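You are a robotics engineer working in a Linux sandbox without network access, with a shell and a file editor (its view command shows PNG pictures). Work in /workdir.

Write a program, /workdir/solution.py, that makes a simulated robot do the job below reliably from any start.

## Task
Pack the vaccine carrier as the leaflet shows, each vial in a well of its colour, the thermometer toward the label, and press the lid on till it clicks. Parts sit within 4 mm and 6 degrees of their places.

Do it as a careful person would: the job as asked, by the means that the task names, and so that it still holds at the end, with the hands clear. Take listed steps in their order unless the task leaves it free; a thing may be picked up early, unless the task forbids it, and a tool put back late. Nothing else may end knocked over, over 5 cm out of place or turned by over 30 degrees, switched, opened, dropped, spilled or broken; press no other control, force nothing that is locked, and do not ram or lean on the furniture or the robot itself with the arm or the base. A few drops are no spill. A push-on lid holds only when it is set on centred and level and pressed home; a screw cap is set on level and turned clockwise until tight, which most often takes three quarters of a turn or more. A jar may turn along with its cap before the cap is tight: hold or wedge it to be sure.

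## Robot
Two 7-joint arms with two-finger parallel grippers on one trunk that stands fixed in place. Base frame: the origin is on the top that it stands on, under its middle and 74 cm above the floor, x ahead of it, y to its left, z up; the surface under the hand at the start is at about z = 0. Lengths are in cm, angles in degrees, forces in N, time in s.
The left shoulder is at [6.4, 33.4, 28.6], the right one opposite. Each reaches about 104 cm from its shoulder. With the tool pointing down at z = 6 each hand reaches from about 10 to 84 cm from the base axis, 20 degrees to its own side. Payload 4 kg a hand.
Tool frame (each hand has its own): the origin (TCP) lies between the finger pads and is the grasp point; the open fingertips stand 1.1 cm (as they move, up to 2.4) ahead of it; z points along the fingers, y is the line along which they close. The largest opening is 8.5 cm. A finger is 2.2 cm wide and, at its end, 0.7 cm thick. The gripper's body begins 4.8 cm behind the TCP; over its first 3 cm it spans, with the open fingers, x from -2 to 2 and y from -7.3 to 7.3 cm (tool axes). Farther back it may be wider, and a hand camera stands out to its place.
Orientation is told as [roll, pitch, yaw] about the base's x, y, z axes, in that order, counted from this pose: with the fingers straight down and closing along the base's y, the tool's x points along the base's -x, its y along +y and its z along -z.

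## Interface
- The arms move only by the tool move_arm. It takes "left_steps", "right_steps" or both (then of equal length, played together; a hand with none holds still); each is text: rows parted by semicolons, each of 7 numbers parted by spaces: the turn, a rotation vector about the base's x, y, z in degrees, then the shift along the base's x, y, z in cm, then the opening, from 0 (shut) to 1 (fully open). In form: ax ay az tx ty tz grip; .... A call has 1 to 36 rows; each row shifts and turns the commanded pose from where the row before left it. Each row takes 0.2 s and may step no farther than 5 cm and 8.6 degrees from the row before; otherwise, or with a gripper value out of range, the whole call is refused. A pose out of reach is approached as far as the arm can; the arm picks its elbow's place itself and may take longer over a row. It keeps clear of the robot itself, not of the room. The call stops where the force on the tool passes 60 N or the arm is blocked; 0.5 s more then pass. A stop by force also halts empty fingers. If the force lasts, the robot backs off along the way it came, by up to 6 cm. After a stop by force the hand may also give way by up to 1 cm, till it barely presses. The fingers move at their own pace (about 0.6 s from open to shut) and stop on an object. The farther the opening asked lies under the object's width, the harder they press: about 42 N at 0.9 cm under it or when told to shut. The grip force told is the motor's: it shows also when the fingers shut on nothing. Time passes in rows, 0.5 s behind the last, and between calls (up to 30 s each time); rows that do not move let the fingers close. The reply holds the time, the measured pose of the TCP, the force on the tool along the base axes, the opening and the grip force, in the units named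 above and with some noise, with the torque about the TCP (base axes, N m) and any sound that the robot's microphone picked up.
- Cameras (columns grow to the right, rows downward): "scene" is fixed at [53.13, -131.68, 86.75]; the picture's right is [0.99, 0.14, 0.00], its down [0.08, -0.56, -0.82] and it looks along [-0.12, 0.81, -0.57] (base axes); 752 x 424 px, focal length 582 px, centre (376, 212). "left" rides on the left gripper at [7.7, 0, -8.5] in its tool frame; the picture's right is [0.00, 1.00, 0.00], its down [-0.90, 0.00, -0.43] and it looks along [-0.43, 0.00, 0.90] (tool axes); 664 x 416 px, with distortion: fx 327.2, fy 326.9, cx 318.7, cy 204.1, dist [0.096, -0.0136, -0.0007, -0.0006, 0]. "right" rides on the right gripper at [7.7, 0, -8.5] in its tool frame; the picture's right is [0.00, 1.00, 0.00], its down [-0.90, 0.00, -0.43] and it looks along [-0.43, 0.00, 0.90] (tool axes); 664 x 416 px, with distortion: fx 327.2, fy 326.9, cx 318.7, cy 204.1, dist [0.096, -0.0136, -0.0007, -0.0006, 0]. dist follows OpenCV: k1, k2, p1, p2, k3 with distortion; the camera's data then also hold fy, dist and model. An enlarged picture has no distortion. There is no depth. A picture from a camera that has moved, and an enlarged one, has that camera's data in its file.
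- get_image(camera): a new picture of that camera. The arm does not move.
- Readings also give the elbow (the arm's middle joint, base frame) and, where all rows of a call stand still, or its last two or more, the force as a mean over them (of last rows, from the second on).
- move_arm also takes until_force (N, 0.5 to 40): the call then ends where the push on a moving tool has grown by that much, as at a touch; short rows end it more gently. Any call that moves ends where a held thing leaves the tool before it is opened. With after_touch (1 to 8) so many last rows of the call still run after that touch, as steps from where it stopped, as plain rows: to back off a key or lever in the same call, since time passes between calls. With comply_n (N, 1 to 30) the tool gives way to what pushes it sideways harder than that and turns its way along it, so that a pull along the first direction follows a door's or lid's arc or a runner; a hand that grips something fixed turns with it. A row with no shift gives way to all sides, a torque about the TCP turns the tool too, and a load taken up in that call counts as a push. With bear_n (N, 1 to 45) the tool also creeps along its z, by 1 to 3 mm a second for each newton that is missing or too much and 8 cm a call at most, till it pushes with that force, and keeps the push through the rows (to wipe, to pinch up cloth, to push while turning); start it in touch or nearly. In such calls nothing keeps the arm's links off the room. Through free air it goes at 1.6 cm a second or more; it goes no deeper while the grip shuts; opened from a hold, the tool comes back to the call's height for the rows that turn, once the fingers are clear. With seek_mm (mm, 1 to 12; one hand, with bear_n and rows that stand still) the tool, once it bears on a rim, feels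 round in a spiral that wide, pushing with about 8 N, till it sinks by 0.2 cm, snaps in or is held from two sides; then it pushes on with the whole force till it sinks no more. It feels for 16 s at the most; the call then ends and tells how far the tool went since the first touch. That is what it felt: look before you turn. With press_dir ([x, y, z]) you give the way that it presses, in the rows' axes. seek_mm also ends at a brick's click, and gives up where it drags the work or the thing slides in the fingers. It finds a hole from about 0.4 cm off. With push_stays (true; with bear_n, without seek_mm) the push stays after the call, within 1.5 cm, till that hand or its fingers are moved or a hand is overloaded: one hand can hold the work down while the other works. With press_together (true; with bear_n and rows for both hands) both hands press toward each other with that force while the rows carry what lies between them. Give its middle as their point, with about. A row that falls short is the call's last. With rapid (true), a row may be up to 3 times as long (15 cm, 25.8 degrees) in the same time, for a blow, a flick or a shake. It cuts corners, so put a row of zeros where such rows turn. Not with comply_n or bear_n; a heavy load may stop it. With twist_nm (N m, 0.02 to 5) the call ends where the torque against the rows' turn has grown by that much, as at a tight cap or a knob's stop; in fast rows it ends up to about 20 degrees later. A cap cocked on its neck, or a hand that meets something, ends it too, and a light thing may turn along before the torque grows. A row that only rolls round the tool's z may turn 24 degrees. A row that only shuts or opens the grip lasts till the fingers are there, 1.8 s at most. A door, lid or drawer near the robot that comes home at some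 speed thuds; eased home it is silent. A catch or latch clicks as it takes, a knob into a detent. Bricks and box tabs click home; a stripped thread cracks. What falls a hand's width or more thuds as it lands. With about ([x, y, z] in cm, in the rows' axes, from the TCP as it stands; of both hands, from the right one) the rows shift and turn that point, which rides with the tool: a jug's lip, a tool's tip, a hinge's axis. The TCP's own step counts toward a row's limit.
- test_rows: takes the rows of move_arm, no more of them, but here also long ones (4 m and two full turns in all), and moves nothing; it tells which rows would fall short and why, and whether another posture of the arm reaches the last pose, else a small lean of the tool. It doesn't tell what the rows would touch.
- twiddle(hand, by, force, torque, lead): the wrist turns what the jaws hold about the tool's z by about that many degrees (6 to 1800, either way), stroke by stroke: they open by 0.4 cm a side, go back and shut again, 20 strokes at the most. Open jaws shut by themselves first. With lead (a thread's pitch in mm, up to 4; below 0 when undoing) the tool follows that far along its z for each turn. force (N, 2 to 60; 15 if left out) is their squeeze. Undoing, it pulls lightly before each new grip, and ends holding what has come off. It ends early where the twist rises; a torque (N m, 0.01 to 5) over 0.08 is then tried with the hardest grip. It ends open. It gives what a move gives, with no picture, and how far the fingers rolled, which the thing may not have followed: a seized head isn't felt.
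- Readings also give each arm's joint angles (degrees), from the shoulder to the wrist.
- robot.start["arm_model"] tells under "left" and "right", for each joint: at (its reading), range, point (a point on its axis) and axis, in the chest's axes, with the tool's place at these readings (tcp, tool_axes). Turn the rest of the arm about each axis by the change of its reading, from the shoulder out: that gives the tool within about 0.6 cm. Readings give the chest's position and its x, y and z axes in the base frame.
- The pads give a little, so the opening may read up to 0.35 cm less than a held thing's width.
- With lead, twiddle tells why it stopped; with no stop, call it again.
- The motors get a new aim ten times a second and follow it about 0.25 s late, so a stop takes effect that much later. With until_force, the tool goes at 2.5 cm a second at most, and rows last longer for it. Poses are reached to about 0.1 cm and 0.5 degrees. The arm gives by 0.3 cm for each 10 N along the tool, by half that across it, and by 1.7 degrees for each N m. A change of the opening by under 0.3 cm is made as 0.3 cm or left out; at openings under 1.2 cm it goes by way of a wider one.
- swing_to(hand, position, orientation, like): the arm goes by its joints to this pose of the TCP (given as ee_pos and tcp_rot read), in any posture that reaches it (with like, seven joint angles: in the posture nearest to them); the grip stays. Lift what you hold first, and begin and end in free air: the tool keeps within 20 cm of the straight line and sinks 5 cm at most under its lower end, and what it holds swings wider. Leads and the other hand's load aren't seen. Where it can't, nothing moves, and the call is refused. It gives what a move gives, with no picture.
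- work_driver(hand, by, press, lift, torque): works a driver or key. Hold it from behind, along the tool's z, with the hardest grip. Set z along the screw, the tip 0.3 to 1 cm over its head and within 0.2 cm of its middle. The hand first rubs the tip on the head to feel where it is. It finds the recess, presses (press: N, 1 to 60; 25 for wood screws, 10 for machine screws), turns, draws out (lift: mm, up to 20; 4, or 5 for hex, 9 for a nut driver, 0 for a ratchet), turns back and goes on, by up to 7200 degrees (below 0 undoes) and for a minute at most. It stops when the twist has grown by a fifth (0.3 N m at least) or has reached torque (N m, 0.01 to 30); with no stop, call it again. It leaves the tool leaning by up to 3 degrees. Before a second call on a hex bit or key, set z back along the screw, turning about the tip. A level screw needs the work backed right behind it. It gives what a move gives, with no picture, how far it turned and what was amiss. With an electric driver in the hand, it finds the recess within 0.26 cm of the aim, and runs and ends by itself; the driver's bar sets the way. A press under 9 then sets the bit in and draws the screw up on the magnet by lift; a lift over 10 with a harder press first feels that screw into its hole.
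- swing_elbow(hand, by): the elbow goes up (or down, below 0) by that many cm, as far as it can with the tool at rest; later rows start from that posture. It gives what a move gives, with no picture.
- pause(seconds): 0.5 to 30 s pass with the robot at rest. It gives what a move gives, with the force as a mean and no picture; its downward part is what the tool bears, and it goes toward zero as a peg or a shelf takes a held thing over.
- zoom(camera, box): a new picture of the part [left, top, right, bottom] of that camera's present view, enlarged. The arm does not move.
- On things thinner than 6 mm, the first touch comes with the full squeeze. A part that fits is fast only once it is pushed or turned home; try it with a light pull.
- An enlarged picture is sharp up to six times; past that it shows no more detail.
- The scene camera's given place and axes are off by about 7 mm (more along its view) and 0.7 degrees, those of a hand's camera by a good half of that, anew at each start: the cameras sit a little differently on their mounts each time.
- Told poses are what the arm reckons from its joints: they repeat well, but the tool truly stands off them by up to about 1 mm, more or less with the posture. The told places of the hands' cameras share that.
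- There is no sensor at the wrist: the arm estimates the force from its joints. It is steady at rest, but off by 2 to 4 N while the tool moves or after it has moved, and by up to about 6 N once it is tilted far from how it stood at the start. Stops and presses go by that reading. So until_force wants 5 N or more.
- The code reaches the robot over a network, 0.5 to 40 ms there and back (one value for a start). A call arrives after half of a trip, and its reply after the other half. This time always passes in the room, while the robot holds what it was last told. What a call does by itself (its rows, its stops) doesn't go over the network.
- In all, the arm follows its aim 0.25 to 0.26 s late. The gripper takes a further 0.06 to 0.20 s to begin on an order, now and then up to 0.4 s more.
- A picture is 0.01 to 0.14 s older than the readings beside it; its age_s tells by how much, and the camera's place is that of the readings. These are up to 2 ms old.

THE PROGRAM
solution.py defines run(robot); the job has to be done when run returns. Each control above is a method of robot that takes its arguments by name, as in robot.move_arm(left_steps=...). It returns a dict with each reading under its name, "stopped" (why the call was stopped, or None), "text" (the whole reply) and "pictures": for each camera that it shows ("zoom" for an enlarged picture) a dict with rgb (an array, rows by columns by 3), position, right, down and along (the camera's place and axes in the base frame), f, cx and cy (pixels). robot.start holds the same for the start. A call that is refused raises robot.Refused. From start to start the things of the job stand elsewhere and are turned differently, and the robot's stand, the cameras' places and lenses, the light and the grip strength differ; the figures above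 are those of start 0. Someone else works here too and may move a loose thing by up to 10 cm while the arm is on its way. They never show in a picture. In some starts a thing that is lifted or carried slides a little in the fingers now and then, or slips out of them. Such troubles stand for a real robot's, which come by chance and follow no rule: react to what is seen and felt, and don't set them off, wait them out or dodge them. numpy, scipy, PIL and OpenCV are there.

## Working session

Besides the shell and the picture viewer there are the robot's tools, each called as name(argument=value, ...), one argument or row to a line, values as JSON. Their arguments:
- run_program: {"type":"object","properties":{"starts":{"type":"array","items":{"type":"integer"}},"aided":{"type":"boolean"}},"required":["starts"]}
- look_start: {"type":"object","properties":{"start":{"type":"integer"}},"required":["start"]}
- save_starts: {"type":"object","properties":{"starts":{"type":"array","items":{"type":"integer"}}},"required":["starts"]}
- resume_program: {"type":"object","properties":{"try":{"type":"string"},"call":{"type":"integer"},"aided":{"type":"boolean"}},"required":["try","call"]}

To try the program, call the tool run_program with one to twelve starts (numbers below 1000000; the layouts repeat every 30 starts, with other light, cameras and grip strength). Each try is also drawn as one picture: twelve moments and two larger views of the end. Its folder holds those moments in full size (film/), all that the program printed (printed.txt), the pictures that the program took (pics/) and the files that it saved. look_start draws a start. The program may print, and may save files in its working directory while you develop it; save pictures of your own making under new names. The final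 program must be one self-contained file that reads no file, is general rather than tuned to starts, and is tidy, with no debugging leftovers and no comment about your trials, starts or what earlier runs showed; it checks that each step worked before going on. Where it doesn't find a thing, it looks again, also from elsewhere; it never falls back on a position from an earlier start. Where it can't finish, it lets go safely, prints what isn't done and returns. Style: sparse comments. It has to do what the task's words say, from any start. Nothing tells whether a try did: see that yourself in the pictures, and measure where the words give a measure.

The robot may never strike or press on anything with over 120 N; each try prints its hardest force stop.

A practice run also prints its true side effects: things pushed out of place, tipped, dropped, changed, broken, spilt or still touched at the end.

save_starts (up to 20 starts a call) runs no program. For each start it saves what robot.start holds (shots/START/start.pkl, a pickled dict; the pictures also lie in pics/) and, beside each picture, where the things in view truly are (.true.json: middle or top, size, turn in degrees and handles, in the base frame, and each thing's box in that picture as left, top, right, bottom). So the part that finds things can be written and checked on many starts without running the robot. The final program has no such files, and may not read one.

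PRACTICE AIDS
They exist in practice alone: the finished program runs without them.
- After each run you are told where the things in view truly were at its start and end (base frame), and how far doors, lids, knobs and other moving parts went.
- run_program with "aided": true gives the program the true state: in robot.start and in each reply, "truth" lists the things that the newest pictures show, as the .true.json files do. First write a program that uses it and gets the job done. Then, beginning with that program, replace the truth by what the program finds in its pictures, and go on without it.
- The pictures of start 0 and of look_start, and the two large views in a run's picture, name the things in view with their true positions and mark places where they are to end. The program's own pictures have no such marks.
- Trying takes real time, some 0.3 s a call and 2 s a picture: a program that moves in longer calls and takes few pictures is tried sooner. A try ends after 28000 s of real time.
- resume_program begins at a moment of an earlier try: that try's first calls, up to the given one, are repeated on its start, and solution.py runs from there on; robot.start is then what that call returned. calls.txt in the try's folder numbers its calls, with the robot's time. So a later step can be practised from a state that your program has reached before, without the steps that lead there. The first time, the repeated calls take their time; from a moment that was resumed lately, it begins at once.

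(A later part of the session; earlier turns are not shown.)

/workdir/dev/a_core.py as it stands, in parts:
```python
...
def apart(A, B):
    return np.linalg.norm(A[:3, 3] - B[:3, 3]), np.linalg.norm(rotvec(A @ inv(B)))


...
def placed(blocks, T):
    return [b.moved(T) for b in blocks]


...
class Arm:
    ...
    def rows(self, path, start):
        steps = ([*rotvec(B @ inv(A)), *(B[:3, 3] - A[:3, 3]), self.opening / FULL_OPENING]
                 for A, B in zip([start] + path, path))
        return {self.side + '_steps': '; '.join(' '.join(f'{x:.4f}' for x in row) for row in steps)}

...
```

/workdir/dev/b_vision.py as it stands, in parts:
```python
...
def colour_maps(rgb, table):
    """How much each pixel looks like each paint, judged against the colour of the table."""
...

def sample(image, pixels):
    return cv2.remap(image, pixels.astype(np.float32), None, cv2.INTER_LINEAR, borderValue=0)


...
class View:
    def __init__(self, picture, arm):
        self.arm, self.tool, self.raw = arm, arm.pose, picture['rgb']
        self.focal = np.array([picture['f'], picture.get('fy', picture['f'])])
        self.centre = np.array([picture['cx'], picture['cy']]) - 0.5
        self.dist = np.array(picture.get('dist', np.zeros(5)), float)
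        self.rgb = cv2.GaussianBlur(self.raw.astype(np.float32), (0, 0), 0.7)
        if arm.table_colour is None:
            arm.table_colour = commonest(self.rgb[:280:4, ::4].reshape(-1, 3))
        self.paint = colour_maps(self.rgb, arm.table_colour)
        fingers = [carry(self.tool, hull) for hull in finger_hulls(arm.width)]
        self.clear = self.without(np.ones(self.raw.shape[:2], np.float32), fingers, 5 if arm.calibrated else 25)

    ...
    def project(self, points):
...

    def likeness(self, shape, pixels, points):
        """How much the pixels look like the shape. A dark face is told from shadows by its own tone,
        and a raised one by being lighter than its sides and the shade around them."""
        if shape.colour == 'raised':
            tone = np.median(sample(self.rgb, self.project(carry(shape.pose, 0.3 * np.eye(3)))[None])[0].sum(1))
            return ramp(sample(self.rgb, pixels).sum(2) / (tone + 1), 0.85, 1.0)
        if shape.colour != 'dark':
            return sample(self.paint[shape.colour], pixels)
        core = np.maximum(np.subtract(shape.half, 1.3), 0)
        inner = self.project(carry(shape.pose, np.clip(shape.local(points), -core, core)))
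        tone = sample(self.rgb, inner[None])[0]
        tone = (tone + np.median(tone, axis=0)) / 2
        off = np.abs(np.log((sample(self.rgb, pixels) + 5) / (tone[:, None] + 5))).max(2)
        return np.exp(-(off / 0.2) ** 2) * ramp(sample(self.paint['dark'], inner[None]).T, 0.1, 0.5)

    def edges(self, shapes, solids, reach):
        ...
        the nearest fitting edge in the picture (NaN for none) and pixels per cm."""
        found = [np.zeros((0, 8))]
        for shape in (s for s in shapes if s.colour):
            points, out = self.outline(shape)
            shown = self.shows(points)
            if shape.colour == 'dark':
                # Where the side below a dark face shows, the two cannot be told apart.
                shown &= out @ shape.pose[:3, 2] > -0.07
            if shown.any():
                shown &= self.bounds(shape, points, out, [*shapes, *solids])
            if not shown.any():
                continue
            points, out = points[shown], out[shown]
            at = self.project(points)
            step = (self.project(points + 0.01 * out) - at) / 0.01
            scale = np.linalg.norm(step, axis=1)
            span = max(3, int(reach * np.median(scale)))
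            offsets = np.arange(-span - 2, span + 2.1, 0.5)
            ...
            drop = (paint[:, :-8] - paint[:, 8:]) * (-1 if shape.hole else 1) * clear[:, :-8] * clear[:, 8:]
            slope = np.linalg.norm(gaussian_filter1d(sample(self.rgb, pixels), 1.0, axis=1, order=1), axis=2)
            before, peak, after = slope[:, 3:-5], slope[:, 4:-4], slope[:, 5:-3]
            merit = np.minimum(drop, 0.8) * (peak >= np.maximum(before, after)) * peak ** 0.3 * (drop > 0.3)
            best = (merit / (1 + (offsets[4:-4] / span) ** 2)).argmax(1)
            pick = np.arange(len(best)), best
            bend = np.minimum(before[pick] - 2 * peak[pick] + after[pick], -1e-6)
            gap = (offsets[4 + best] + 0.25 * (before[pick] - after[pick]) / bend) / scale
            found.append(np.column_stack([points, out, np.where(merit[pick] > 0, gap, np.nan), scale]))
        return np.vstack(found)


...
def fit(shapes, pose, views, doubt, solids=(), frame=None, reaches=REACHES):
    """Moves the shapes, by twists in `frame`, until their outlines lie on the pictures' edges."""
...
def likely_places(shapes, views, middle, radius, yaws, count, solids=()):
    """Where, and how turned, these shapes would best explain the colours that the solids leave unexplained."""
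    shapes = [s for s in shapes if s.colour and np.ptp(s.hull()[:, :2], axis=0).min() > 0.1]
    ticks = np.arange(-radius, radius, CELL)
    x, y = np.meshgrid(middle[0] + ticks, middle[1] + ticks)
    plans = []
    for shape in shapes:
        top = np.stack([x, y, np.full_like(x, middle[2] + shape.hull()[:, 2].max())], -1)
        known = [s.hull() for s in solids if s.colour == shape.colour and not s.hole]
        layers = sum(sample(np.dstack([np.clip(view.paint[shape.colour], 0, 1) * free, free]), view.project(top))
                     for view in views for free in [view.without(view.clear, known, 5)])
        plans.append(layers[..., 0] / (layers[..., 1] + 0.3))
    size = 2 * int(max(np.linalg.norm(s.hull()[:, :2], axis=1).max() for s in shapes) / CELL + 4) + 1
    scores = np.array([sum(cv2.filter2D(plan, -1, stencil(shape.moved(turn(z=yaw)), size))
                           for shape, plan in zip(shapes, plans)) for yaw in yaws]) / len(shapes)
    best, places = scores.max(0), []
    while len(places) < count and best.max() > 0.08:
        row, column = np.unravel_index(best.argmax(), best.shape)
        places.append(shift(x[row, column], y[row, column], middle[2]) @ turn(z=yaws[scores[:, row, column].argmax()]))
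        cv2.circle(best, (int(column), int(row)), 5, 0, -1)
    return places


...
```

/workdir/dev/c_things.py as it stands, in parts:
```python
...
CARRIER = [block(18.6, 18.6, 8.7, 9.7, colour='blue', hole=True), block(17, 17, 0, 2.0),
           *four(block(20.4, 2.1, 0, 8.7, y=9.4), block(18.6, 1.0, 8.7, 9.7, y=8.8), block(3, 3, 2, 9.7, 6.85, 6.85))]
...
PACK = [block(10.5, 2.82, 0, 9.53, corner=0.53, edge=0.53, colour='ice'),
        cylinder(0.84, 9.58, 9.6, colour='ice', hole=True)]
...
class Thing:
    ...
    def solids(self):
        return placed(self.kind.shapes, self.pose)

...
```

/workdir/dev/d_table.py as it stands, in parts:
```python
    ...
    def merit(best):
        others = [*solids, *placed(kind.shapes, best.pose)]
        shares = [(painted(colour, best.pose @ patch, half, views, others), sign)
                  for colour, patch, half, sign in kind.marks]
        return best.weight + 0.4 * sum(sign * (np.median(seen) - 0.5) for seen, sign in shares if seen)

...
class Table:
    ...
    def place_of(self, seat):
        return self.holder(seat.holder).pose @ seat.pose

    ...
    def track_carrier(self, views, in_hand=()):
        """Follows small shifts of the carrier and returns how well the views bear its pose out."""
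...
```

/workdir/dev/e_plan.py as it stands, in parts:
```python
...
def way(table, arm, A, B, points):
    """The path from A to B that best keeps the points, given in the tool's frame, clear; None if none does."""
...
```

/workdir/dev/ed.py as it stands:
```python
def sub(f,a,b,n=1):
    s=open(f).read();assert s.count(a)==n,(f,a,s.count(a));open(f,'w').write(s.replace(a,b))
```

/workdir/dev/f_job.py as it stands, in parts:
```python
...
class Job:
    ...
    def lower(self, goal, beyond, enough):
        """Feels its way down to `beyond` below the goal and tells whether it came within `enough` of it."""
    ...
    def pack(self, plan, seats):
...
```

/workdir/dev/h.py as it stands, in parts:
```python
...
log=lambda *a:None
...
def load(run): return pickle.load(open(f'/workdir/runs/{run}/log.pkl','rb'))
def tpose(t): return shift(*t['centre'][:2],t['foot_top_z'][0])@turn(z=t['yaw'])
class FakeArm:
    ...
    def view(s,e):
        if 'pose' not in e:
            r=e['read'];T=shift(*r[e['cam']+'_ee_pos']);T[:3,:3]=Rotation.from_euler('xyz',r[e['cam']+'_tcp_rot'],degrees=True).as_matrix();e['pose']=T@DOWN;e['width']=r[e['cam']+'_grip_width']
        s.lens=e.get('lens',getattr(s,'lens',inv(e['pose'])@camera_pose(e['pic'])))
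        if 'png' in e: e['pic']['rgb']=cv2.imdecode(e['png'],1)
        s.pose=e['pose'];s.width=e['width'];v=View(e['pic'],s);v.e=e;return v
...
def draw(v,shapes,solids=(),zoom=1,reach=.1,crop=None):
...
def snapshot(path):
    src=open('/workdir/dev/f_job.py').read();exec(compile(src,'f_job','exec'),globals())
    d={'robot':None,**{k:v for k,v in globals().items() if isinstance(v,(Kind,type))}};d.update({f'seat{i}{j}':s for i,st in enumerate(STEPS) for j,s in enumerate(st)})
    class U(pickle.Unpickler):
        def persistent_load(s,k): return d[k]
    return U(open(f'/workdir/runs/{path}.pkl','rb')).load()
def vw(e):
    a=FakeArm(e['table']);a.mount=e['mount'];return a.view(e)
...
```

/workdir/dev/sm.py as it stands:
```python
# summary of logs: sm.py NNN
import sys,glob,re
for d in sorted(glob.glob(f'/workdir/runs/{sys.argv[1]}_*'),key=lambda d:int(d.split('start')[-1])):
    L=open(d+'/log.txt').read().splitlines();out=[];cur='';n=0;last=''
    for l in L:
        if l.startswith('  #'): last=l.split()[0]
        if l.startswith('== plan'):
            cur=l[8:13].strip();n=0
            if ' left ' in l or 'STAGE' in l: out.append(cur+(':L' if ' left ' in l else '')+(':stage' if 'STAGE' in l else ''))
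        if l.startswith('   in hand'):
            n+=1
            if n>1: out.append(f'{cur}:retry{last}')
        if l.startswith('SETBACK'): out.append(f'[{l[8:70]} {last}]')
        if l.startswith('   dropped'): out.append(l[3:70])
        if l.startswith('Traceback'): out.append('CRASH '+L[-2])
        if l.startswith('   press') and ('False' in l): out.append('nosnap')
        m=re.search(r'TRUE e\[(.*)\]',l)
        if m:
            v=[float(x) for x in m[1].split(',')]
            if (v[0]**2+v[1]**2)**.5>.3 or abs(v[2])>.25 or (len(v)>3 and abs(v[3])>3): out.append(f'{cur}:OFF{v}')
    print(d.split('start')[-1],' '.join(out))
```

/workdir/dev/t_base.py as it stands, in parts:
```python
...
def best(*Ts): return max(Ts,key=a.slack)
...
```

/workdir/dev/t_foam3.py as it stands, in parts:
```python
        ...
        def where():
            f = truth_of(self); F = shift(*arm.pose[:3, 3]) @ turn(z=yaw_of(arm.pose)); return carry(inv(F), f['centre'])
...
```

```bash
cd /workdir/dev; grep -v "views_from" ../runs/066_start130/log.txt | head -150 | cut -c1-220; python3 sm.py 066 | cut -c1-600
```

```text
   short 3.14 0.28 [54.04, -4.12, 38.87] [54.14, -4.27, 42.0] [37.0, 52.0, -3.0, 10.0, 3.0, 118.0, 142.0] 0
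calibrated right [27.93, -21.66, -0.0] 0.87 [-0.2, 0.31, -0.13] [0.33, -0.21, 0.26]
label [0.0, 0.0, 0.0, 0.14]
   found lid [35.11, 8.54, 4.6] 0.0 0.62 5
   found ice pack [66.0, -45.79, 4.66] 0.0 0.74 7
   found ice pack [46.97, -26.24, 5.3] 0.0 0.53 7
   found ice pack [55.21, -34.96, 5.39] 0.0 0.47 5
   found ice pack [51.1, -30.61, 5.38] 179.94 0.78 7
   found vial insert [10.34, -11.63, 3.6] 0.0 0.68 9
   found foam pad [39.91, -52.94, 1.65] 0.0 0.78 7
   found thermometer [13.82, 7.49, 3.4] 0.0 0.56 3
   found vaccine vial [16.39, -0.44, 2.5] 0.0 0.79 7
   found vaccine vial [42.81, -16.96, 2.5] 0.0 0.74 10
   found diluent vial [15.76, 14.53, 2.5] 0.0 0.77 4
   found diluent vial [56.48, -0.23, 2.5] 0.0 0.58 3
   found lid [35.11, 8.54, 4.6] 0.0 0.62 6
   found ice pack [65.86, -45.78, 4.82] 0.0 0.7 11
   found ice pack [46.96, -26.23, 5.25] 0.0 0.54 11
   found ice pack [55.15, -34.99, 5.25] 0.0 0.5 8
   found vial insert [10.34, -11.63, 3.6] 0.0 0.68 9
   found foam pad [39.74, -53.14, 1.65] 0.0 0.7 9
   found thermometer [13.82, 7.49, 3.4] 0.0 0.56 3
   found vaccine vial [42.77, -16.95, 2.5] 0.0 0.73 14
   found vaccine vial [16.39, -0.44, 2.5] 0.0 0.79 7
   found diluent vial [15.76, 14.53, 2.5] 0.0 0.77 4
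   found diluent vial [56.48, -0.21, 2.5] 0.0 0.57 4
   found lid [35.16, 8.45, 4.6] 0.0 0.65 8
   found ice pack [65.87, -45.77, 4.81] 0.0 0.64 12
   found ice pack [46.95, -26.23, 5.27] 0.0 0.52 15
   found ice pack [55.13, -34.98, 5.21] 0.0 0.44 10
   passed over ice pack [51.07, -30.58, 5.38] 0.0 0.4 7
   found vial insert [10.36, -11.65, 3.6] 0.0 0.65 13
   found foam pad [39.87, -52.92, 1.65] 0.0 0.69 14
   found thermometer [13.81, 7.39, 3.4] 0.0 0.53 5
   found vaccine vial [42.76, -16.93, 2.5] 0.0 0.74 19
   found vaccine vial [16.39, -0.46, 2.5] 0.0 0.71 8
   found diluent vial [15.77, 14.48, 2.5] 0.0 0.67 5
   found diluent vial [56.47, -0.23, 2.5] 0.0 0.59 6
calibrated left [27.89, -21.55, -0.0] 0.93 [0.08, -0.37, 0.16] [-0.44, -0.1, 0.07]
   found lid [35.1, 8.46, 4.6] 0.0 0.74 11
   found ice pack [65.87, -45.77, 4.81] 0.0 0.64 12
   found ice pack [46.94, -26.23, 5.26] 0.0 0.51 15
   found ice pack [55.13, -34.98, 5.21] 0.0 0.43 10
   passed over ice pack [51.07, -30.58, 5.38] 0.0 0.4 8
   found vial insert [10.33, -11.64, 3.6] 0.0 0.65 17
   found foam pad [39.86, -52.92, 1.65] 0.0 0.69 15
   found thermometer [13.74, 7.38, 3.4] 0.0 0.54 8
   found vaccine vial [42.76, -16.94, 2.5] 0.0 0.73 21
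   found vaccine vial [16.38, -0.45, 2.5] 0.0 0.66 10
   found diluent vial [56.47, -0.24, 2.5] 0.0 0.61 9
   found diluent vial [15.83, 14.38, 2.5] 0.0 0.62 8
stock [('lid', 35.1, 8.5, 4.6, 0), ('ice ', 65.9, -45.8, 4.8, 0), ('ice ', 46.9, -26.2, 5.3, 0), ('ice ', 55.1, -35.0, 5.2, 0), ('vial', 10.3, -11.6, 3.6, 0), ('foam', 39.9, -52.9, 1.6, 0), ('ther', 13.7, 7.4, 3.4, 0), (
-- snapshot 82
== plan ice pack [46.94, -26.23, 0.5] right 5.45 0 lean 0 0.0 tilt 0.0 
  #32 sight cpu 204.13 call 89 [-0.0, 19.0, -13.0]
   sight 0.0 0.39 0.76 [105.0] e[0.05,-0.03,0.06,0.0]
  #33 sight cpu 204.26 call 91 [0.0, 26.0, -12.0]
   sight 0.06 0.25 0.89 [157.0] e[0.0,-0.07,0.06,0.3]
   grip 2.8 45.3
  #34 gripped_pose cpu 204.43 call 100 [1.0, 30.0, -11.0]
   gripped [-0.01, -0.04, -0.0] 0.97 [152.0] e[-0.02,-0.15,0.06,0.1]
  #35 align cpu 204.56 call 105 [0.0, 8.0, -35.0]
   in hand [-0.06, -0.0, -0.0] [-0.02, -0.39, -0.04] 0.63 [130.0] w 2.8 e[0.02,-0.03,0.1,0.1]
   carrier [0.07, 0.0] 0.09 0.94 [106.0]
   lower 6 0.18 [0.01, -0.01] [-1.1, -1.1, -2.6] w 2.8
   carrier [0.04, -0.09] -0.1 0.98 [137.0]
   audit ice pack [0.0, 0.02, -0.0] [0.0, 0.0, 0.34] 0.57 [60.0] TRUE e[-0.05,-0.15,-0.04,-0.0]
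-- snapshot 115
== plan ice pack [55.13, -34.98, 0.44] right 5.25 0 lean 0 0.0 tilt 0.0 
  #37 sight cpu 205.35 call 120 [10.0, 29.0, 21.0]
   sight 0.06 0.08 0.61 [104.0] e[-0.11,-0.13,0.01,0.1]
  #38 sight cpu 205.48 call 122 [10.0, 34.0, 19.0]
   sight 0.11 0.02 0.87 [158.0] e[-0.06,-0.03,0.01,0.1]
   grip 2.8 45.1
  #39 gripped_pose cpu 205.67 call 130 [9.0, 38.0, 19.0]
   gripped [-0.03, -0.0, -0.0] 0.85 [152.0] e[-0.03,-0.01,0.01,0.1]
  #40 align cpu 205.81 call 134 [4.0, 1.0, -10.0]
   in hand [-0.03, 0.02, 0.08] [-0.05, 0.15, 0.24] 0.92 [150.0] w 2.8 e[-0.04,-0.09,0.11,0.3]
   carrier [-0.02, 0.04] 0.02 0.82 [196.0]
   lower 6 0.15 [-0.08, -0.01] [-0.7, 1.6, -2.5] w 2.8
   carrier [-0.03, -0.07] 0.04 0.86 [222.0]
   audit ice pack [0.55, 0.56, 0.0] [-0.0, 0.0, 0.06] 0.32 [32.0] TRUE e[-9.8,-0.14,-0.04,-90.0]
   audit ice pack [-0.51, 0.56, 0.0] [-0.0, -0.0, 0.11] 0.33 [33.0] TRUE e[-9.69,-0.13,-0.04,-90.0]
   audit ice pack [0.02, 0.54, 0.0] [-0.0, -0.0, -0.02] 0.38 [40.0] TRUE e[-0.01,-0.12,-0.04,0.0]
SETBACK the ice pack does not sit in its place 
  #42 work cpu 206.27 call 145 [16.0, -14.0, 24.0]
   carrier [0.09, 0.1] 0.02 0.7 [138.0, 75.0, 14.0, 11.0, 75.0, 42.0, 117.0]
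   carrier [0.04, -0.0] -0.05 0.85 [216.0]
   audit ice pack [-0.13, 0.56, 0.0] [-0.0, -0.0, 0.06] 0.31 [33.0] TRUE e[-9.63,-0.17,-0.04,90.0]
   audit ice pack [0.31, 0.55, 0.0] [-0.0, -0.0, 0.03] 0.33 [33.0] TRUE e[-9.54,-0.15,-0.04,90.0]
   audit ice pack [0.05, 0.53, 0.0] [-0.0, -0.0, -0.13] 0.3 [32.0] TRUE e[0.15,-0.15,-0.04,-0.0]
   found lid [35.18, 8.43, 4.6] 0.0 0.77 4
   found ice pack [51.06, -30.6, 5.46] 0.0 0.55 5
   found ice pack [65.47, -45.69, 4.78] 88.26 0.57 2
   found vial insert [10.46, -11.68, 3.6] 0.0 0.69 5
   found foam pad [39.92, -52.9, 1.65] 0.0 0.83 4
   found thermometer [13.85, 7.32, 3.4] 0.0 0.69 4
   found vaccine vial [16.51, -0.49, 2.5] 0.0 0.83 4
   found vaccine vial [42.78, -16.94, 2.5] 0.0 0.76 6
   found diluent vial [15.98, 14.3, 2.5] 0.0 0.71 2
   found diluent vial [56.49, -0.27, 2.5] 0.0 0.56 2
   way 1 3.86 [3.9]
   way 1 3.88 [3.6]
   found lid [35.18, 8.43, 4.6] 0.0 0.77 4
   found ice pack [65.75, -45.71, 4.84] 179.97 0.75 6
   found ice pack [50.98, -30.57, 5.22] 0.0 0.53 6
   found vial insert [10.46, -11.68, 3.6] 0.0 0.69 5
   found foam pad [39.85, -52.89, 1.65] 0.0 0.68 7
   found thermometer [13.85, 7.32, 3.4] 0.0 0.69 4
   found vaccine vial [16.51, -0.49, 2.5] 0.0 0.83 4
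   found vaccine vial [42.78, -16.93, 2.5] 0.0 0.71 7
   found diluent vial [15.98, 14.3, 2.5] 0.0 0.71 2
   found diluent vial [56.49, -0.27, 2.5] 0.0 0.56 2
   found lid [35.16, 8.43, 4.6] 0.0 0.76 6
   found ice pack [65.78, -45.72, 4.85] 0.0 0.59 7
   found ice pack [51.0, -30.57, 5.24] 0.0 0.47 8
   found vial insert [10.45, -11.67, 3.6] 0.0 0.69 9
   found foam pad [39.88, -52.95, 1.65] 0.0 0.79 11
   found thermometer [13.84, 7.32, 3.4] 0.0 0.63 7
   found vaccine vial [16.48, -0.48, 2.5] 0.0 0.79 7
   found vaccine vial [42.76, -16.93, 2.5] 0.0 0.69 9
   found diluent vial [15.98, 14.29, 2.5] 0.0 0.68 3
   found diluent vial [56.46, -0.28, 2.5] 0.0 0.59 4
   found lid [35.12, 8.43, 4.6] 0.0 0.84 11
   found ice pack [65.78, -45.72, 4.85] 0.0 0.59 7
   found ice pack [50.99, -30.57, 5.23] 0.0 0.47 9
   found vial insert [10.39, -11.65, 3.6] 0.0 0.65 11
   found foam pad [39.87, -52.94, 1.65] 0.0 0.79 12
   found thermometer [13.76, 7.39, 3.4] 0.0 0.62 9
   found vaccine vial [42.75, -16.93, 2.5] 0.0 0.7 12
   found vaccine vial [16.45, -0.47, 2.5] 0.0 0.69 8
   found diluent vial [15.92, 14.31, 2.5] 0.0 0.66 6
   found diluent vial [56.46, -0.29, 2.5] 0.0 0.64 6
stock [('lid', 35.1, 8.4, 4.6, 0), ('ice ', 65.8, -45.7, 4.9, 0), ('ice ', 51.0, -30.6, 5.2, 0), ('vial', 10.4, -11.6, 3.6, 0), ('foam', 39.9, -52.9, 1.6, 0), ('ther', 13.8, 7.4, 3.4, 0), ('vacc', 42.8, -16.9, 2.5, 0), (
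-- snapshot 197
== plan ice pack [50.99, -30.57, 0.47] right 5.26 0 lean 0 0.0 tilt 0.0 
  #66 sight cpu 368.47 call 204 [14.0, 23.0, 17.0]
   sight 0.08 0.24 0.42 [105.0] e[-0.06,-0.13,0.03,0.1]
  #67 sight cpu 368.56 call 206 [14.0, 30.0, 16.0]
   sight 0.09 0.11 0.82 [158.0] e[0.02,-0.09,0.03,0.2]
   grip 2.8 44.7
  #68 gripped_pose cpu 368.68 call 215 [13.0, 33.0, 15.0]
   gripped [-0.08, 0.09, -0.0] 0.63 [153.0] e[0.01,0.03,0.03,0.5]
  #69 align cpu 368.81 call 222 [5.0, 2.0, -9.0]
   in hand [-0.03, -0.01, 0.07] [-0.12, 0.17, -0.09] 0.85 [151.0] w 2.8 e[-0.05,-0.14,0.16,-0.3]
   carrier [-0.13, -0.02] 0.1 0.82 [198.0]
   lower 6 9.65 [0.03, -0.01] [0.3, 0.6, -1.1] w 2.8
   lower 9 9.65 [0.03, 0.01] [0.4, 1.0, -1.3] w 2.8
  #70 align cpu 369.0 call 230 [5.0, 1.0, -9.0]
   in hand [-0.01, 0.0, 0.02] [-0.32, -0.19, -0.01] 0.85 [150.0] w 2.8 e[0.01,-0.09,0.19,0.2]
112 ice p:OFF[0.06, -9.74, -0.04, 89.9] ice p:OFF[-0.14, -9.6, -0.04, 89.9] [the vial insert is not where it was  #50] vacci:L
130 ice p:OFF[-9.8, -0.14, -0.04, -90.0] ice p:OFF[-9.69, -0.13, -0.04, -90.0] [the ice pack does not sit in its place  #41] ice p:OFF[-9.63, -0.17, -0.04, 90.0] ice p:OFF[-9.54, -0.15, -0.04, 90.0] ice p:retry#70 ice p:retry#71 ice p:retry#72 ice p:retry#73 ice p:retry#74 [the ice pack does not go into its place  #74] ice p:OFF[-9.8, -0.17, -0.04, 90.0] ice p:OFF[-9.71, -0.15, -0.04, 90.0] ice p:retry#103 ice p:retry#104 ice p:retry#105 ice p:retry#106 ice p:retry#107 [the ice pack does not go into its place  #107] ice p:OFF[-9.77, -0.14, -0.03, -90.0] ice p:OFF[-9.67, -0.13, -0.04, -90.0] [t
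```

```bash
cd /workdir/dev; cat > t68.py <<'E'
from h import *
import sys
L=load(sys.argv[1]);ims=[]
for i in map(int,sys.argv[2:]):
    v=vw(L[i]);T=[t for t in L[i]['truth'] if t['name'].startswith('ice pack') and 'rack' not in t['name']]
    sh=[s for t in T for s in placed(PACK,tpose(t))]
    car=[t for t in L[i]['truth'] if t['name'].startswith('vaccine carrier')]
    so=placed(CARRIER,tpose(car[0])) if car else []
    glare=(v.rgb[...,1:].min(2)>245)
    m=np.dstack([np.clip(v.paint['ice'],0,1)]*2+[glare*1.0])
    ims.append(np.hstack([draw(v,sh,so,reach=.3),(m*255).astype(np.uint8)]))
cv2.imwrite('/tmp/v.png',np.vstack(ims))
E
python3 t68.py 066_start130 36 41 3 66
```

```text
(no output)
```

View /tmp/v.png

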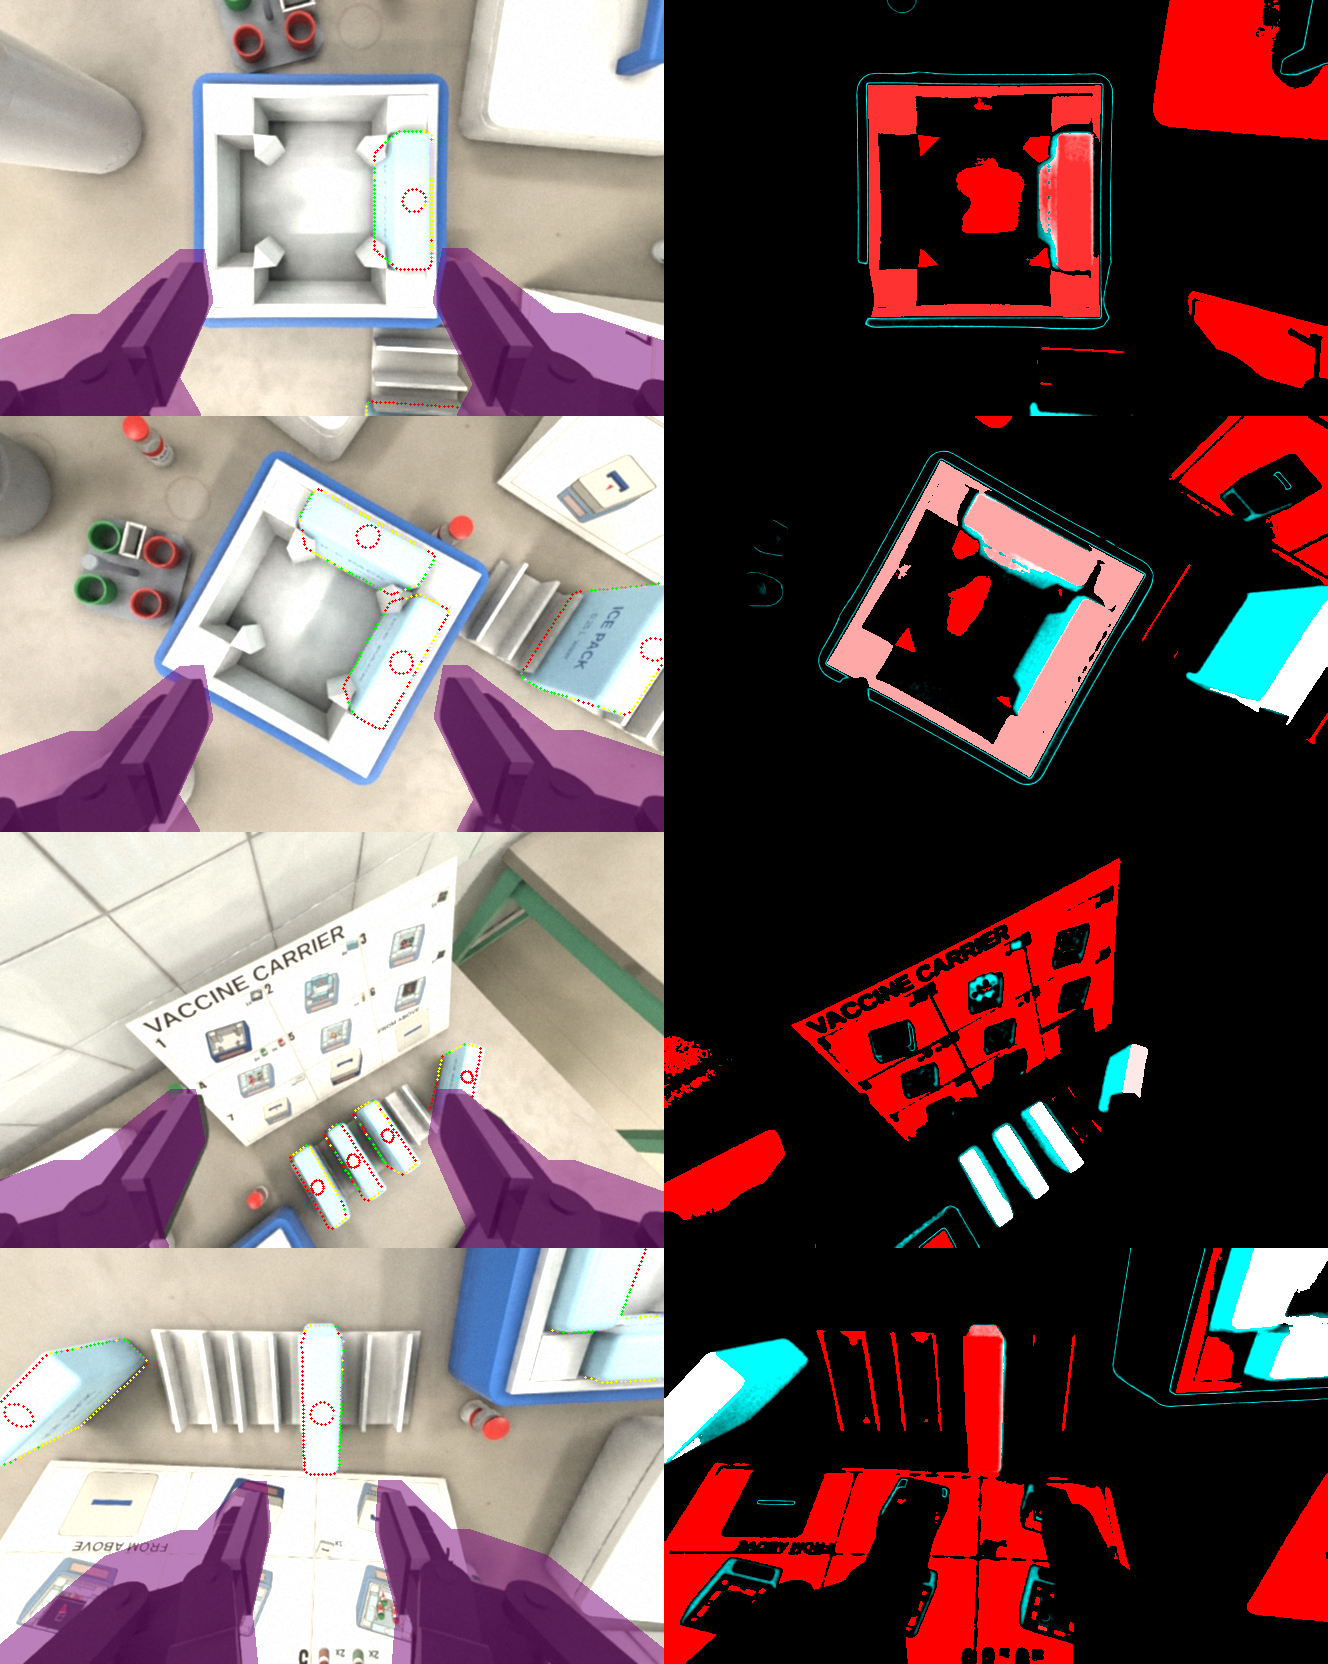

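```bash
cd /workdir/dev; cp bak6/b_vision.py b_vision.py; cat > /tmp/e.py <<'E'
from ed import sub
sub('b_vision.py','''def sample(image, pixels):
''','''def see_through_glare(paint, rgb):
    """Paints in the overexposed patches whose border shows them to be the tops of ice packs, and
    returns where the picture is too bright to tell."""
    glare = (rgb[..., 1:].min(2) > 245).astype(np.uint8)
    if (glare * paint['ice']).sum() < 60:
        return np.zeros_like(paint['ice'])
    patches = cv2.connectedComponents(glare)[1]
    border = glare > cv2.erode(glare, np.ones((3, 3), np.uint8))
    votes = border * (paint['ice'] - 0.15 - 2 * cv2.dilate(paint['blue'], np.ones((9, 9), np.uint8)))
    blind = glare * (1 - paint['ice'])
    icy, washed_out = (np.bincount(patches.ravel(), v.ravel()) > 0 for v in (votes, blind - 0.3 * glare))
    paint['ice'][(icy & washed_out)[patches]] = 1
    return blind


def sample(image, pixels):
''')
sub('b_vision.py','''        self.paint = colour_maps(self.rgb, arm.table_colour)
''','''        self.paint = colour_maps(self.rgb, arm.table_colour)
        self.blind = see_through_glare(self.paint, self.rgb)
''')
sub('b_vision.py','''            found.append(np.column_stack([points, out, np.where(merit[pick] > 0, gap, np.nan), scale]))
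''','''            rows = np.column_stack([points, out, np.where(merit[pick] > 0, gap, np.nan), scale])
            within = self.project(points + (0.2 if shape.hole else -0.2) * out)
            dazzled = (sample(self.blind, within[None])[0] > 0.5) & (shape.colour == 'ice')
            found.append(rows[(merit[pick] > 0) | ~dazzled])
''')
E
PYTHONPATH=. python3 /tmp/e.py
cat > t69.py <<'E'
from h import *
import sys,glob
# how many ice-glare pixels in each run
for d in sorted(glob.glob('/workdir/runs/06[56]*')+glob.glob('/workdir/runs/05[014]*')):
    try: L=load(d.split('/')[-1])
    except Exception as e: continue
    c=[]
    for e in L[1:60:2]:
        rgb=cv2.GaussianBlur(cv2.imdecode(e['png'],1).astype(np.float32),(0,0),.7)
        if e['table'] is None: continue
        c.append(((rgb[...,1:].min(2)>245)*colour_maps(rgb,e['table'])['ice']).sum())
    print(d.split('/')[-1],np.percentile(c,[10,50,90,100]).round(),L[1]['table'].round())
E
python3 t69.py
```

```text
050_start61 [   0.    0.  615. 2847.] [165. 155. 139.]
050_start63 [0. 0. 0. 0.] [160. 154. 151.]
050_start66 [0. 0. 0. 8.] [147. 138. 123.]
050_start68 [  0.   0.   0. 147.] [137. 135. 125.]
050_start70 [  0.   0.   0. 356.] [164. 158. 136.]
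050_start73 [0.000e+00 1.000e+00 1.354e+03 3.605e+03] [165. 161. 147.]
050_start75 [   0.    0.    3. 2732.] [160. 152. 139.]
050_start77 [0. 0. 0. 0.] [129. 128. 118.]
050_start79 [0. 0. 0. 0.] [158. 147. 131.]
050_start83 [    0.   159.  3651. 14823.] [186. 175. 159.]
050_start85 [  0.   0. 130. 935.] [159. 152. 138.]
050_start88 [   0.  357. 5900. 7718.] [188. 175. 157.]
051_start101 [   0.   29. 1511. 4144.] [140. 141. 132.]
051_start102 [  0.   0.   2. 697.] [143. 137. 124.]
051_start104 [0. 0. 0. 1.] [141. 135. 128.]
051_start106 [   0.    0.  450. 4515.] [159. 152. 139.]
051_start108 [0. 0. 0. 0.] [134. 131. 118.]
051_start110 [   0.    0.  706. 1491.] [165. 152. 138.]
051_start90 [0. 0. 0. 0.] [127. 129. 127.]
051_start92 [0. 0. 0. 0.] [131. 129. 119.]
051_start94 [0. 0. 0. 0.] [132. 126. 119.]
051_start95 [0. 0. 0. 0.] [154. 137. 123.]
051_start97 [   0.    0.  426. 1663.] [149. 150. 138.]
051_start99 [  0.   0.   0. 442.] [142. 139. 131.]
054_start111 [0. 0. 0. 0.] [128. 120. 104.]
054_start112 [   0. 1256. 6739. 8961.] [216. 216. 204.]
054_start113 [  0.   0.  20. 440.] [175. 172. 161.]
054_start114 [  0.   0.  45. 449.] [163. 156. 144.]
054_start115 [  0.   0. 283. 480.] [163. 159. 145.]
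054_start116 [  0.   0.   0. 702.] [154. 158. 155.]
054_start117 [   0.    0.   10. 3571.] [162. 163. 159.]
054_start118 [   0.    0.  862. 8966.] [180. 161. 141.]
054_start119 [  0.   0.   0. 559.] [145. 148. 139.]
054_start120 [0. 0. 0. 0.] [137. 133. 121.]
054_start121 [ 0.  0.  0. 32.] [154. 150. 141.]
054_start122 [0. 0. 0. 0.] [132. 129. 124.]
065_start130 [   0.  436.  951. 4641.] [252. 242. 221.]
065_start131 [0. 0. 0. 1.] [120. 115. 102.]
065_start132 [ 0.  0.  0. 65.] [166. 149. 132.]
065_start133 [0. 0. 0. 7.] [139. 133. 122.]
065_start134 [0. 0. 0. 0.] [172. 162. 148.]
065_start135 [   0.    0.  389. 4725.] [149. 147. 137.]
065_start136 [  0.   0.   0. 429.] [155. 154. 150.]
065_start137 [    0.    41.  7544. 15033.] [178. 169. 152.]
065_start138 [0. 0. 0. 0.] [135. 129. 116.]
065_start139 [0.000e+00 0.000e+00 1.000e+00 5.862e+03] [123. 117. 104.]
065_start140 [0. 0. 0. 0.] [132. 124. 109.]
065_start141 [   0.    0.   41. 1830.] [145. 138. 122.]
066_start112 [    0.   816.  3953. 11781.] [216. 217. 204.]
066_start130 [  252.   794.  5256. 15233.] [252. 242. 222.]
```

```bash
cd /workdir/dev; cat > /tmp/e.py <<'E'
from ed import sub
sub('b_vision.py','''    if (glare * paint['ice']).sum() < 60:
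        return np.zeros_like(paint['ice'])
''','')
E
PYTHONPATH=. python3 /tmp/e.py
cat > t70.py <<'E'
# audit regression for ice packs: old against new glare handling
from h import *
import sys,glob,re
new=see_through_glare
old=lambda paint,rgb: np.zeros_like(paint['ice'])
G=vw.__globals__
for run in sys.argv[1:]:
    L=load(run);txt=open(f'/workdir/runs/{run}/log.txt').read()
    out=[]
    for m in re.finditer(r'-- snapshot (\d+)\n(?:   (?:try|way).*\n)*== plan ice pack(?:(?!-- snapshot|SETBACK).*\n)*?   lower.*\n(?:   way.*\n)*  #(\d+) views_from',txt):
        job=snapshot(f'{run}/job{m[1]}');tb=job.table
        r=[]
        for f in (old,new):
            G['see_through_glare']=f;v=vw(L[int(m[2])]);tb.track_carrier([v]);o=[]
            for seat in job.open_seats[0]:
                place=tb.place_of(seat);best=Thing(ice_pack,place).fit([v],tb.solids(),(1,1,0,0,0,10))
                o.append((round(float(best.support),2),round(float(apart(best.pose,place)[0]),2),int(best.seen[0])))
            o.sort(reverse=True);r.append(f"{o[0]} rest {[x[0] for x in o[1:]]}")
        print(run,m[2],' -> '.join(r))
E
python3 t70.py 066_start130 066_start112 054_start112 050_start88 050_start83 065_start137 054_start118 065_start131
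```

```text
066_start130 36 (0.58, 0.02, 105) rest [0.14, 0.14, 0.0] -> (0.86, 0.02, 71) rest [0.23, 0.15, 0.0]
066_start130 41 (0.18, 0.46, 105) rest [0.17, 0.0] -> (0.34, 0.57, 61) rest [0.28, 0.0]
066_start112 33 (0.79, 0.04, 102) rest [0.22, 0.04, 0.0] -> (0.62, 0.06, 102) rest [0.27, 0.05, 0.0]
066_start112 38 (0.85, 0.08, 103) rest [0.0, 0.0] -> (0.85, 0.08, 103) rest [0.0, 0.0]
066_start112 43 (0.84, 0.08, 96) rest [0.02] -> (0.84, 0.08, 96) rest [0.02]
066_start112 48 (0.81, 0.08, 96) rest [] -> (0.82, 0.08, 96) rest []
054_start112 33 (0.8, 0.1, 102) rest [0.08, 0.0, 0.0] -> (0.82, 0.11, 97) rest [0.09, 0.0, 0.0]
054_start112 38 (0.8, 0.09, 97) rest [0.06, 0.0] -> (0.8, 0.09, 97) rest [0.08, 0.0]
054_start112 43 (0.83, 0.06, 103) rest [0.06] -> (0.65, 0.07, 103) rest [0.06]
054_start112 48 (0.74, 0.07, 96) rest [] -> (0.75, 0.07, 96) rest []
050_start88 17 (0.79, 0.13, 104) rest [0.17, 0.0, 0.0] -> (0.78, 0.13, 104) rest [0.13, 0.0, 0.0]
050_start88 37 (0.78, 0.08, 104) rest [0.19, 0.0] -> (0.78, 0.08, 104) rest [0.21, 0.0]
050_start88 57 (0.81, 0.12, 100) rest [0.0] -> (0.64, 0.12, 100) rest [0.0]
050_start88 73 (0.77, 0.12, 100) rest [] -> (0.77, 0.13, 100) rest []
050_start83 17 (0.82, 0.03, 108) rest [0.0, 0.0, 0.0] -> (0.82, 0.03, 108) rest [0.03, 0.0, 0.0]
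050_start83 22 (0.8, 0.03, 106) rest [0.08, 0.0] -> (0.81, 0.03, 106) rest [0.12, 0.0]
050_start83 27 (0.84, 0.08, 106) rest [0.04] -> (0.84, 0.08, 106) rest [0.04]
050_start83 32 (0.73, 0.12, 106) rest [] -> (0.74, 0.12, 106) rest []
065_start137 17 (0.78, 0.08, 105) rest [0.18, 0.16, 0.0] -> (0.79, 0.08, 105) rest [0.18, 0.12, 0.0]
065_start137 22 (0.82, 0.07, 105) rest [0.06, 0.0] -> (0.67, 0.07, 105) rest [0.07, 0.0]
065_start137 27 (0.81, 0.07, 105) rest [0.01] -> (0.81, 0.07, 105) rest [0.01]
065_start137 32 (0.77, 0.07, 105) rest [] -> (0.77, 0.07, 105) rest []
054_start118 17 (0.8, 0.04, 108) rest [0.03, 0.01, 0.0] -> (0.81, 0.04, 108) rest [0.04, 0.04, 0.02]
054_start118 22 (0.82, 0.07, 106) rest [0.17, 0.0] -> (0.83, 0.07, 106) rest [0.14, 0.0]
054_start118 27 (0.81, 0.09, 106) rest [0.04] -> (0.82, 0.09, 106) rest [0.04]
054_start118 32 (0.82, 0.03, 106) rest [] -> (0.83, 0.03, 106) rest []
065_start131 17 (0.8, 0.05, 102) rest [0.0, 0.0, 0.0] -> (0.78, 0.05, 102) rest [0.0, 0.0, 0.0]
065_start131 22 (0.81, 0.13, 102) rest [0.0, 0.0] -> (0.81, 0.13, 102) rest [0.0, 0.0]
065_start131 27 (0.83, 0.1, 99) rest [0.16] -> (0.82, 0.1, 99) rest [0.16]
065_start131 32 (0.65, 0.06, 102) rest [] -> (0.64, 0.06, 102) rest []
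```

```bash
cd /workdir/dev; cp bak6/b_vision.py b_vision.py; cat > /tmp/e.py <<'E'
from ed import sub
sub('b_vision.py','''def sample(image, pixels):
''','''def washed_out_ice(glare, paint):
    """The overexposed patches that are bordered by the colour of ice, and not by the carrier's shell."""
    patches = cv2.connectedComponents(glare)[1]
    border = glare > cv2.erode(glare, np.ones((3, 3), np.uint8))
    votes = border * (paint['ice'] - 0.15 - 2 * cv2.dilate(paint['blue'], np.ones((9, 9), np.uint8)))
    return (np.bincount(patches.ravel(), votes.ravel()) > 0)[patches]


def sample(image, pixels):
''')
sub('b_vision.py','''        self.paint = colour_maps(self.rgb, arm.table_colour)
''','''        self.paint = colour_maps(self.rgb, arm.table_colour)
        self.glare = (self.rgb[..., 1:].min(2) > 245).astype(np.uint8)
        self.all_ice = np.maximum(self.paint['ice'], washed_out_ice(self.glare, self.paint))
''')
sub('b_vision.py','''    def likeness(self, shape, pixels, points):
''','''    def paint_of(self, shape):
        return self.all_ice if shape.colour == 'ice' and not shape.hole else self.paint[shape.colour]

    def likeness(self, shape, pixels, points):
''')
sub('b_vision.py','''            return sample(self.paint[shape.colour], pixels)
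''','''            return sample(self.paint_of(shape), pixels)
''')
sub('b_vision.py','''            if shown.any():
                shown &= self.bounds''','''            if shape.colour == 'ice':
                # In glare its pale colour may be lost, which tells nothing either way.
                within = self.project(points + (0.2 if shape.hole else -0.2) * out)[None]
                shown &= (sample(self.glare, within) - sample(self.paint_of(shape), within))[0] < 0.6
            if shown.any():
                shown &= self.bounds''')
sub('b_vision.py','np.clip(view.paint[shape.colour], 0, 1) * free','np.clip(view.paint_of(shape), 0, 1) * free')
sub('t70.py','''new=see_through_glare
old=lambda paint,rgb: np.zeros_like(paint['ice'])
''','''def new(v): pass
def old(v): v.glare=v.glare*0;v.all_ice=v.paint['ice']
''')
sub('t70.py',"G['see_through_glare']=f;v=vw(L[int(m[2])]);","v=vw(L[int(m[2])]);f(v);")
E
PYTHONPATH=. python3 /tmp/e.py
python3 t70.py 066_start130 066_start112 054_start112 050_start88 050_start83 065_start137 054_start118 065_start131
sed -i "s/v.paint\['ice'\]/v.all_ice/" t68.py; python3 t68.py 066_start130 36 41 66 67
```

```text
066_start130 36 (0.58, 0.02, 105) rest [0.14, 0.14, 0.0] -> (0.8, 0.02, 49) rest [0.16, 0.0, 0.0]
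066_start130 41 (0.18, 0.46, 105) rest [0.17, 0.0] -> (0.6, 0.06, 40) rest [0.0, 0.0]
066_start112 33 (0.79, 0.04, 102) rest [0.22, 0.04, 0.0] -> (0.79, 0.05, 102) rest [0.24, 0.05, 0.0]
066_start112 38 (0.85, 0.08, 103) rest [0.0, 0.0] -> (0.85, 0.08, 103) rest [0.0, 0.0]
066_start112 43 (0.84, 0.08, 96) rest [0.02] -> (0.84, 0.08, 96) rest [0.02]
066_start112 48 (0.81, 0.08, 96) rest [] -> (0.82, 0.08, 96) rest []
054_start112 33 (0.8, 0.1, 102) rest [0.08, 0.0, 0.0] -> (0.9, 0.1, 97) rest [0.11, 0.0, 0.0]
054_start112 38 (0.8, 0.09, 97) rest [0.06, 0.0] -> (0.8, 0.09, 97) rest [0.07, 0.0]
054_start112 43 (0.83, 0.06, 103) rest [0.06] -> (0.83, 0.06, 103) rest [0.06]
054_start112 48 (0.74, 0.07, 96) rest [] -> (0.77, 0.07, 96) rest []
050_start88 17 (0.79, 0.13, 104) rest [0.17, 0.0, 0.0] -> (0.78, 0.13, 104) rest [0.13, 0.0, 0.0]
050_start88 37 (0.78, 0.08, 104) rest [0.19, 0.0] -> (0.78, 0.08, 104) rest [0.21, 0.0]
050_start88 57 (0.81, 0.12, 100) rest [0.0] -> (0.81, 0.12, 100) rest [0.0]
050_start88 73 (0.77, 0.12, 100) rest [] -> (0.77, 0.12, 100) rest []
050_start83 17 (0.82, 0.03, 108) rest [0.0, 0.0, 0.0] -> (0.82, 0.03, 108) rest [0.01, 0.0, 0.0]
050_start83 22 (0.8, 0.03, 106) rest [0.08, 0.0] -> (0.81, 0.03, 106) rest [0.07, 0.0]
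050_start83 27 (0.84, 0.08, 106) rest [0.04] -> (0.84, 0.08, 105) rest [0.04]
050_start83 32 (0.73, 0.12, 106) rest [] -> (0.72, 0.12, 106) rest []
065_start137 17 (0.78, 0.08, 105) rest [0.18, 0.16, 0.0] -> (0.79, 0.08, 105) rest [0.18, 0.12, 0.0]
065_start137 22 (0.82, 0.07, 105) rest [0.06, 0.0] -> (0.82, 0.07, 105) rest [0.05, 0.0]
065_start137 27 (0.81, 0.07, 105) rest [0.01] -> (0.81, 0.07, 105) rest [0.01]
065_start137 32 (0.77, 0.07, 105) rest [] -> (0.77, 0.07, 105) rest []
054_start118 17 (0.8, 0.04, 108) rest [0.03, 0.01, 0.0] -> (0.81, 0.04, 108) rest [0.04, 0.02, 0.01]
054_start118 22 (0.82, 0.07, 106) rest [0.17, 0.0] -> (0.83, 0.07, 106) rest [0.14, 0.0]
054_start118 27 (0.81, 0.09, 106) rest [0.04] -> (0.82, 0.09, 106) rest [0.04]
054_start118 32 (0.82, 0.03, 106) rest [] -> (0.83, 0.03, 106) rest []
065_start131 17 (0.8, 0.05, 102) rest [0.0, 0.0, 0.0] -> (0.78, 0.05, 102) rest [0.0, 0.0, 0.0]
065_start131 22 (0.81, 0.13, 102) rest [0.0, 0.0] -> (0.81, 0.13, 102) rest [0.0, 0.0]
065_start131 27 (0.83, 0.1, 99) rest [0.16] -> (0.82, 0.1, 99) rest [0.16]
065_start131 32 (0.65, 0.06, 102) rest [] -> (0.64, 0.06, 102) rest []
```

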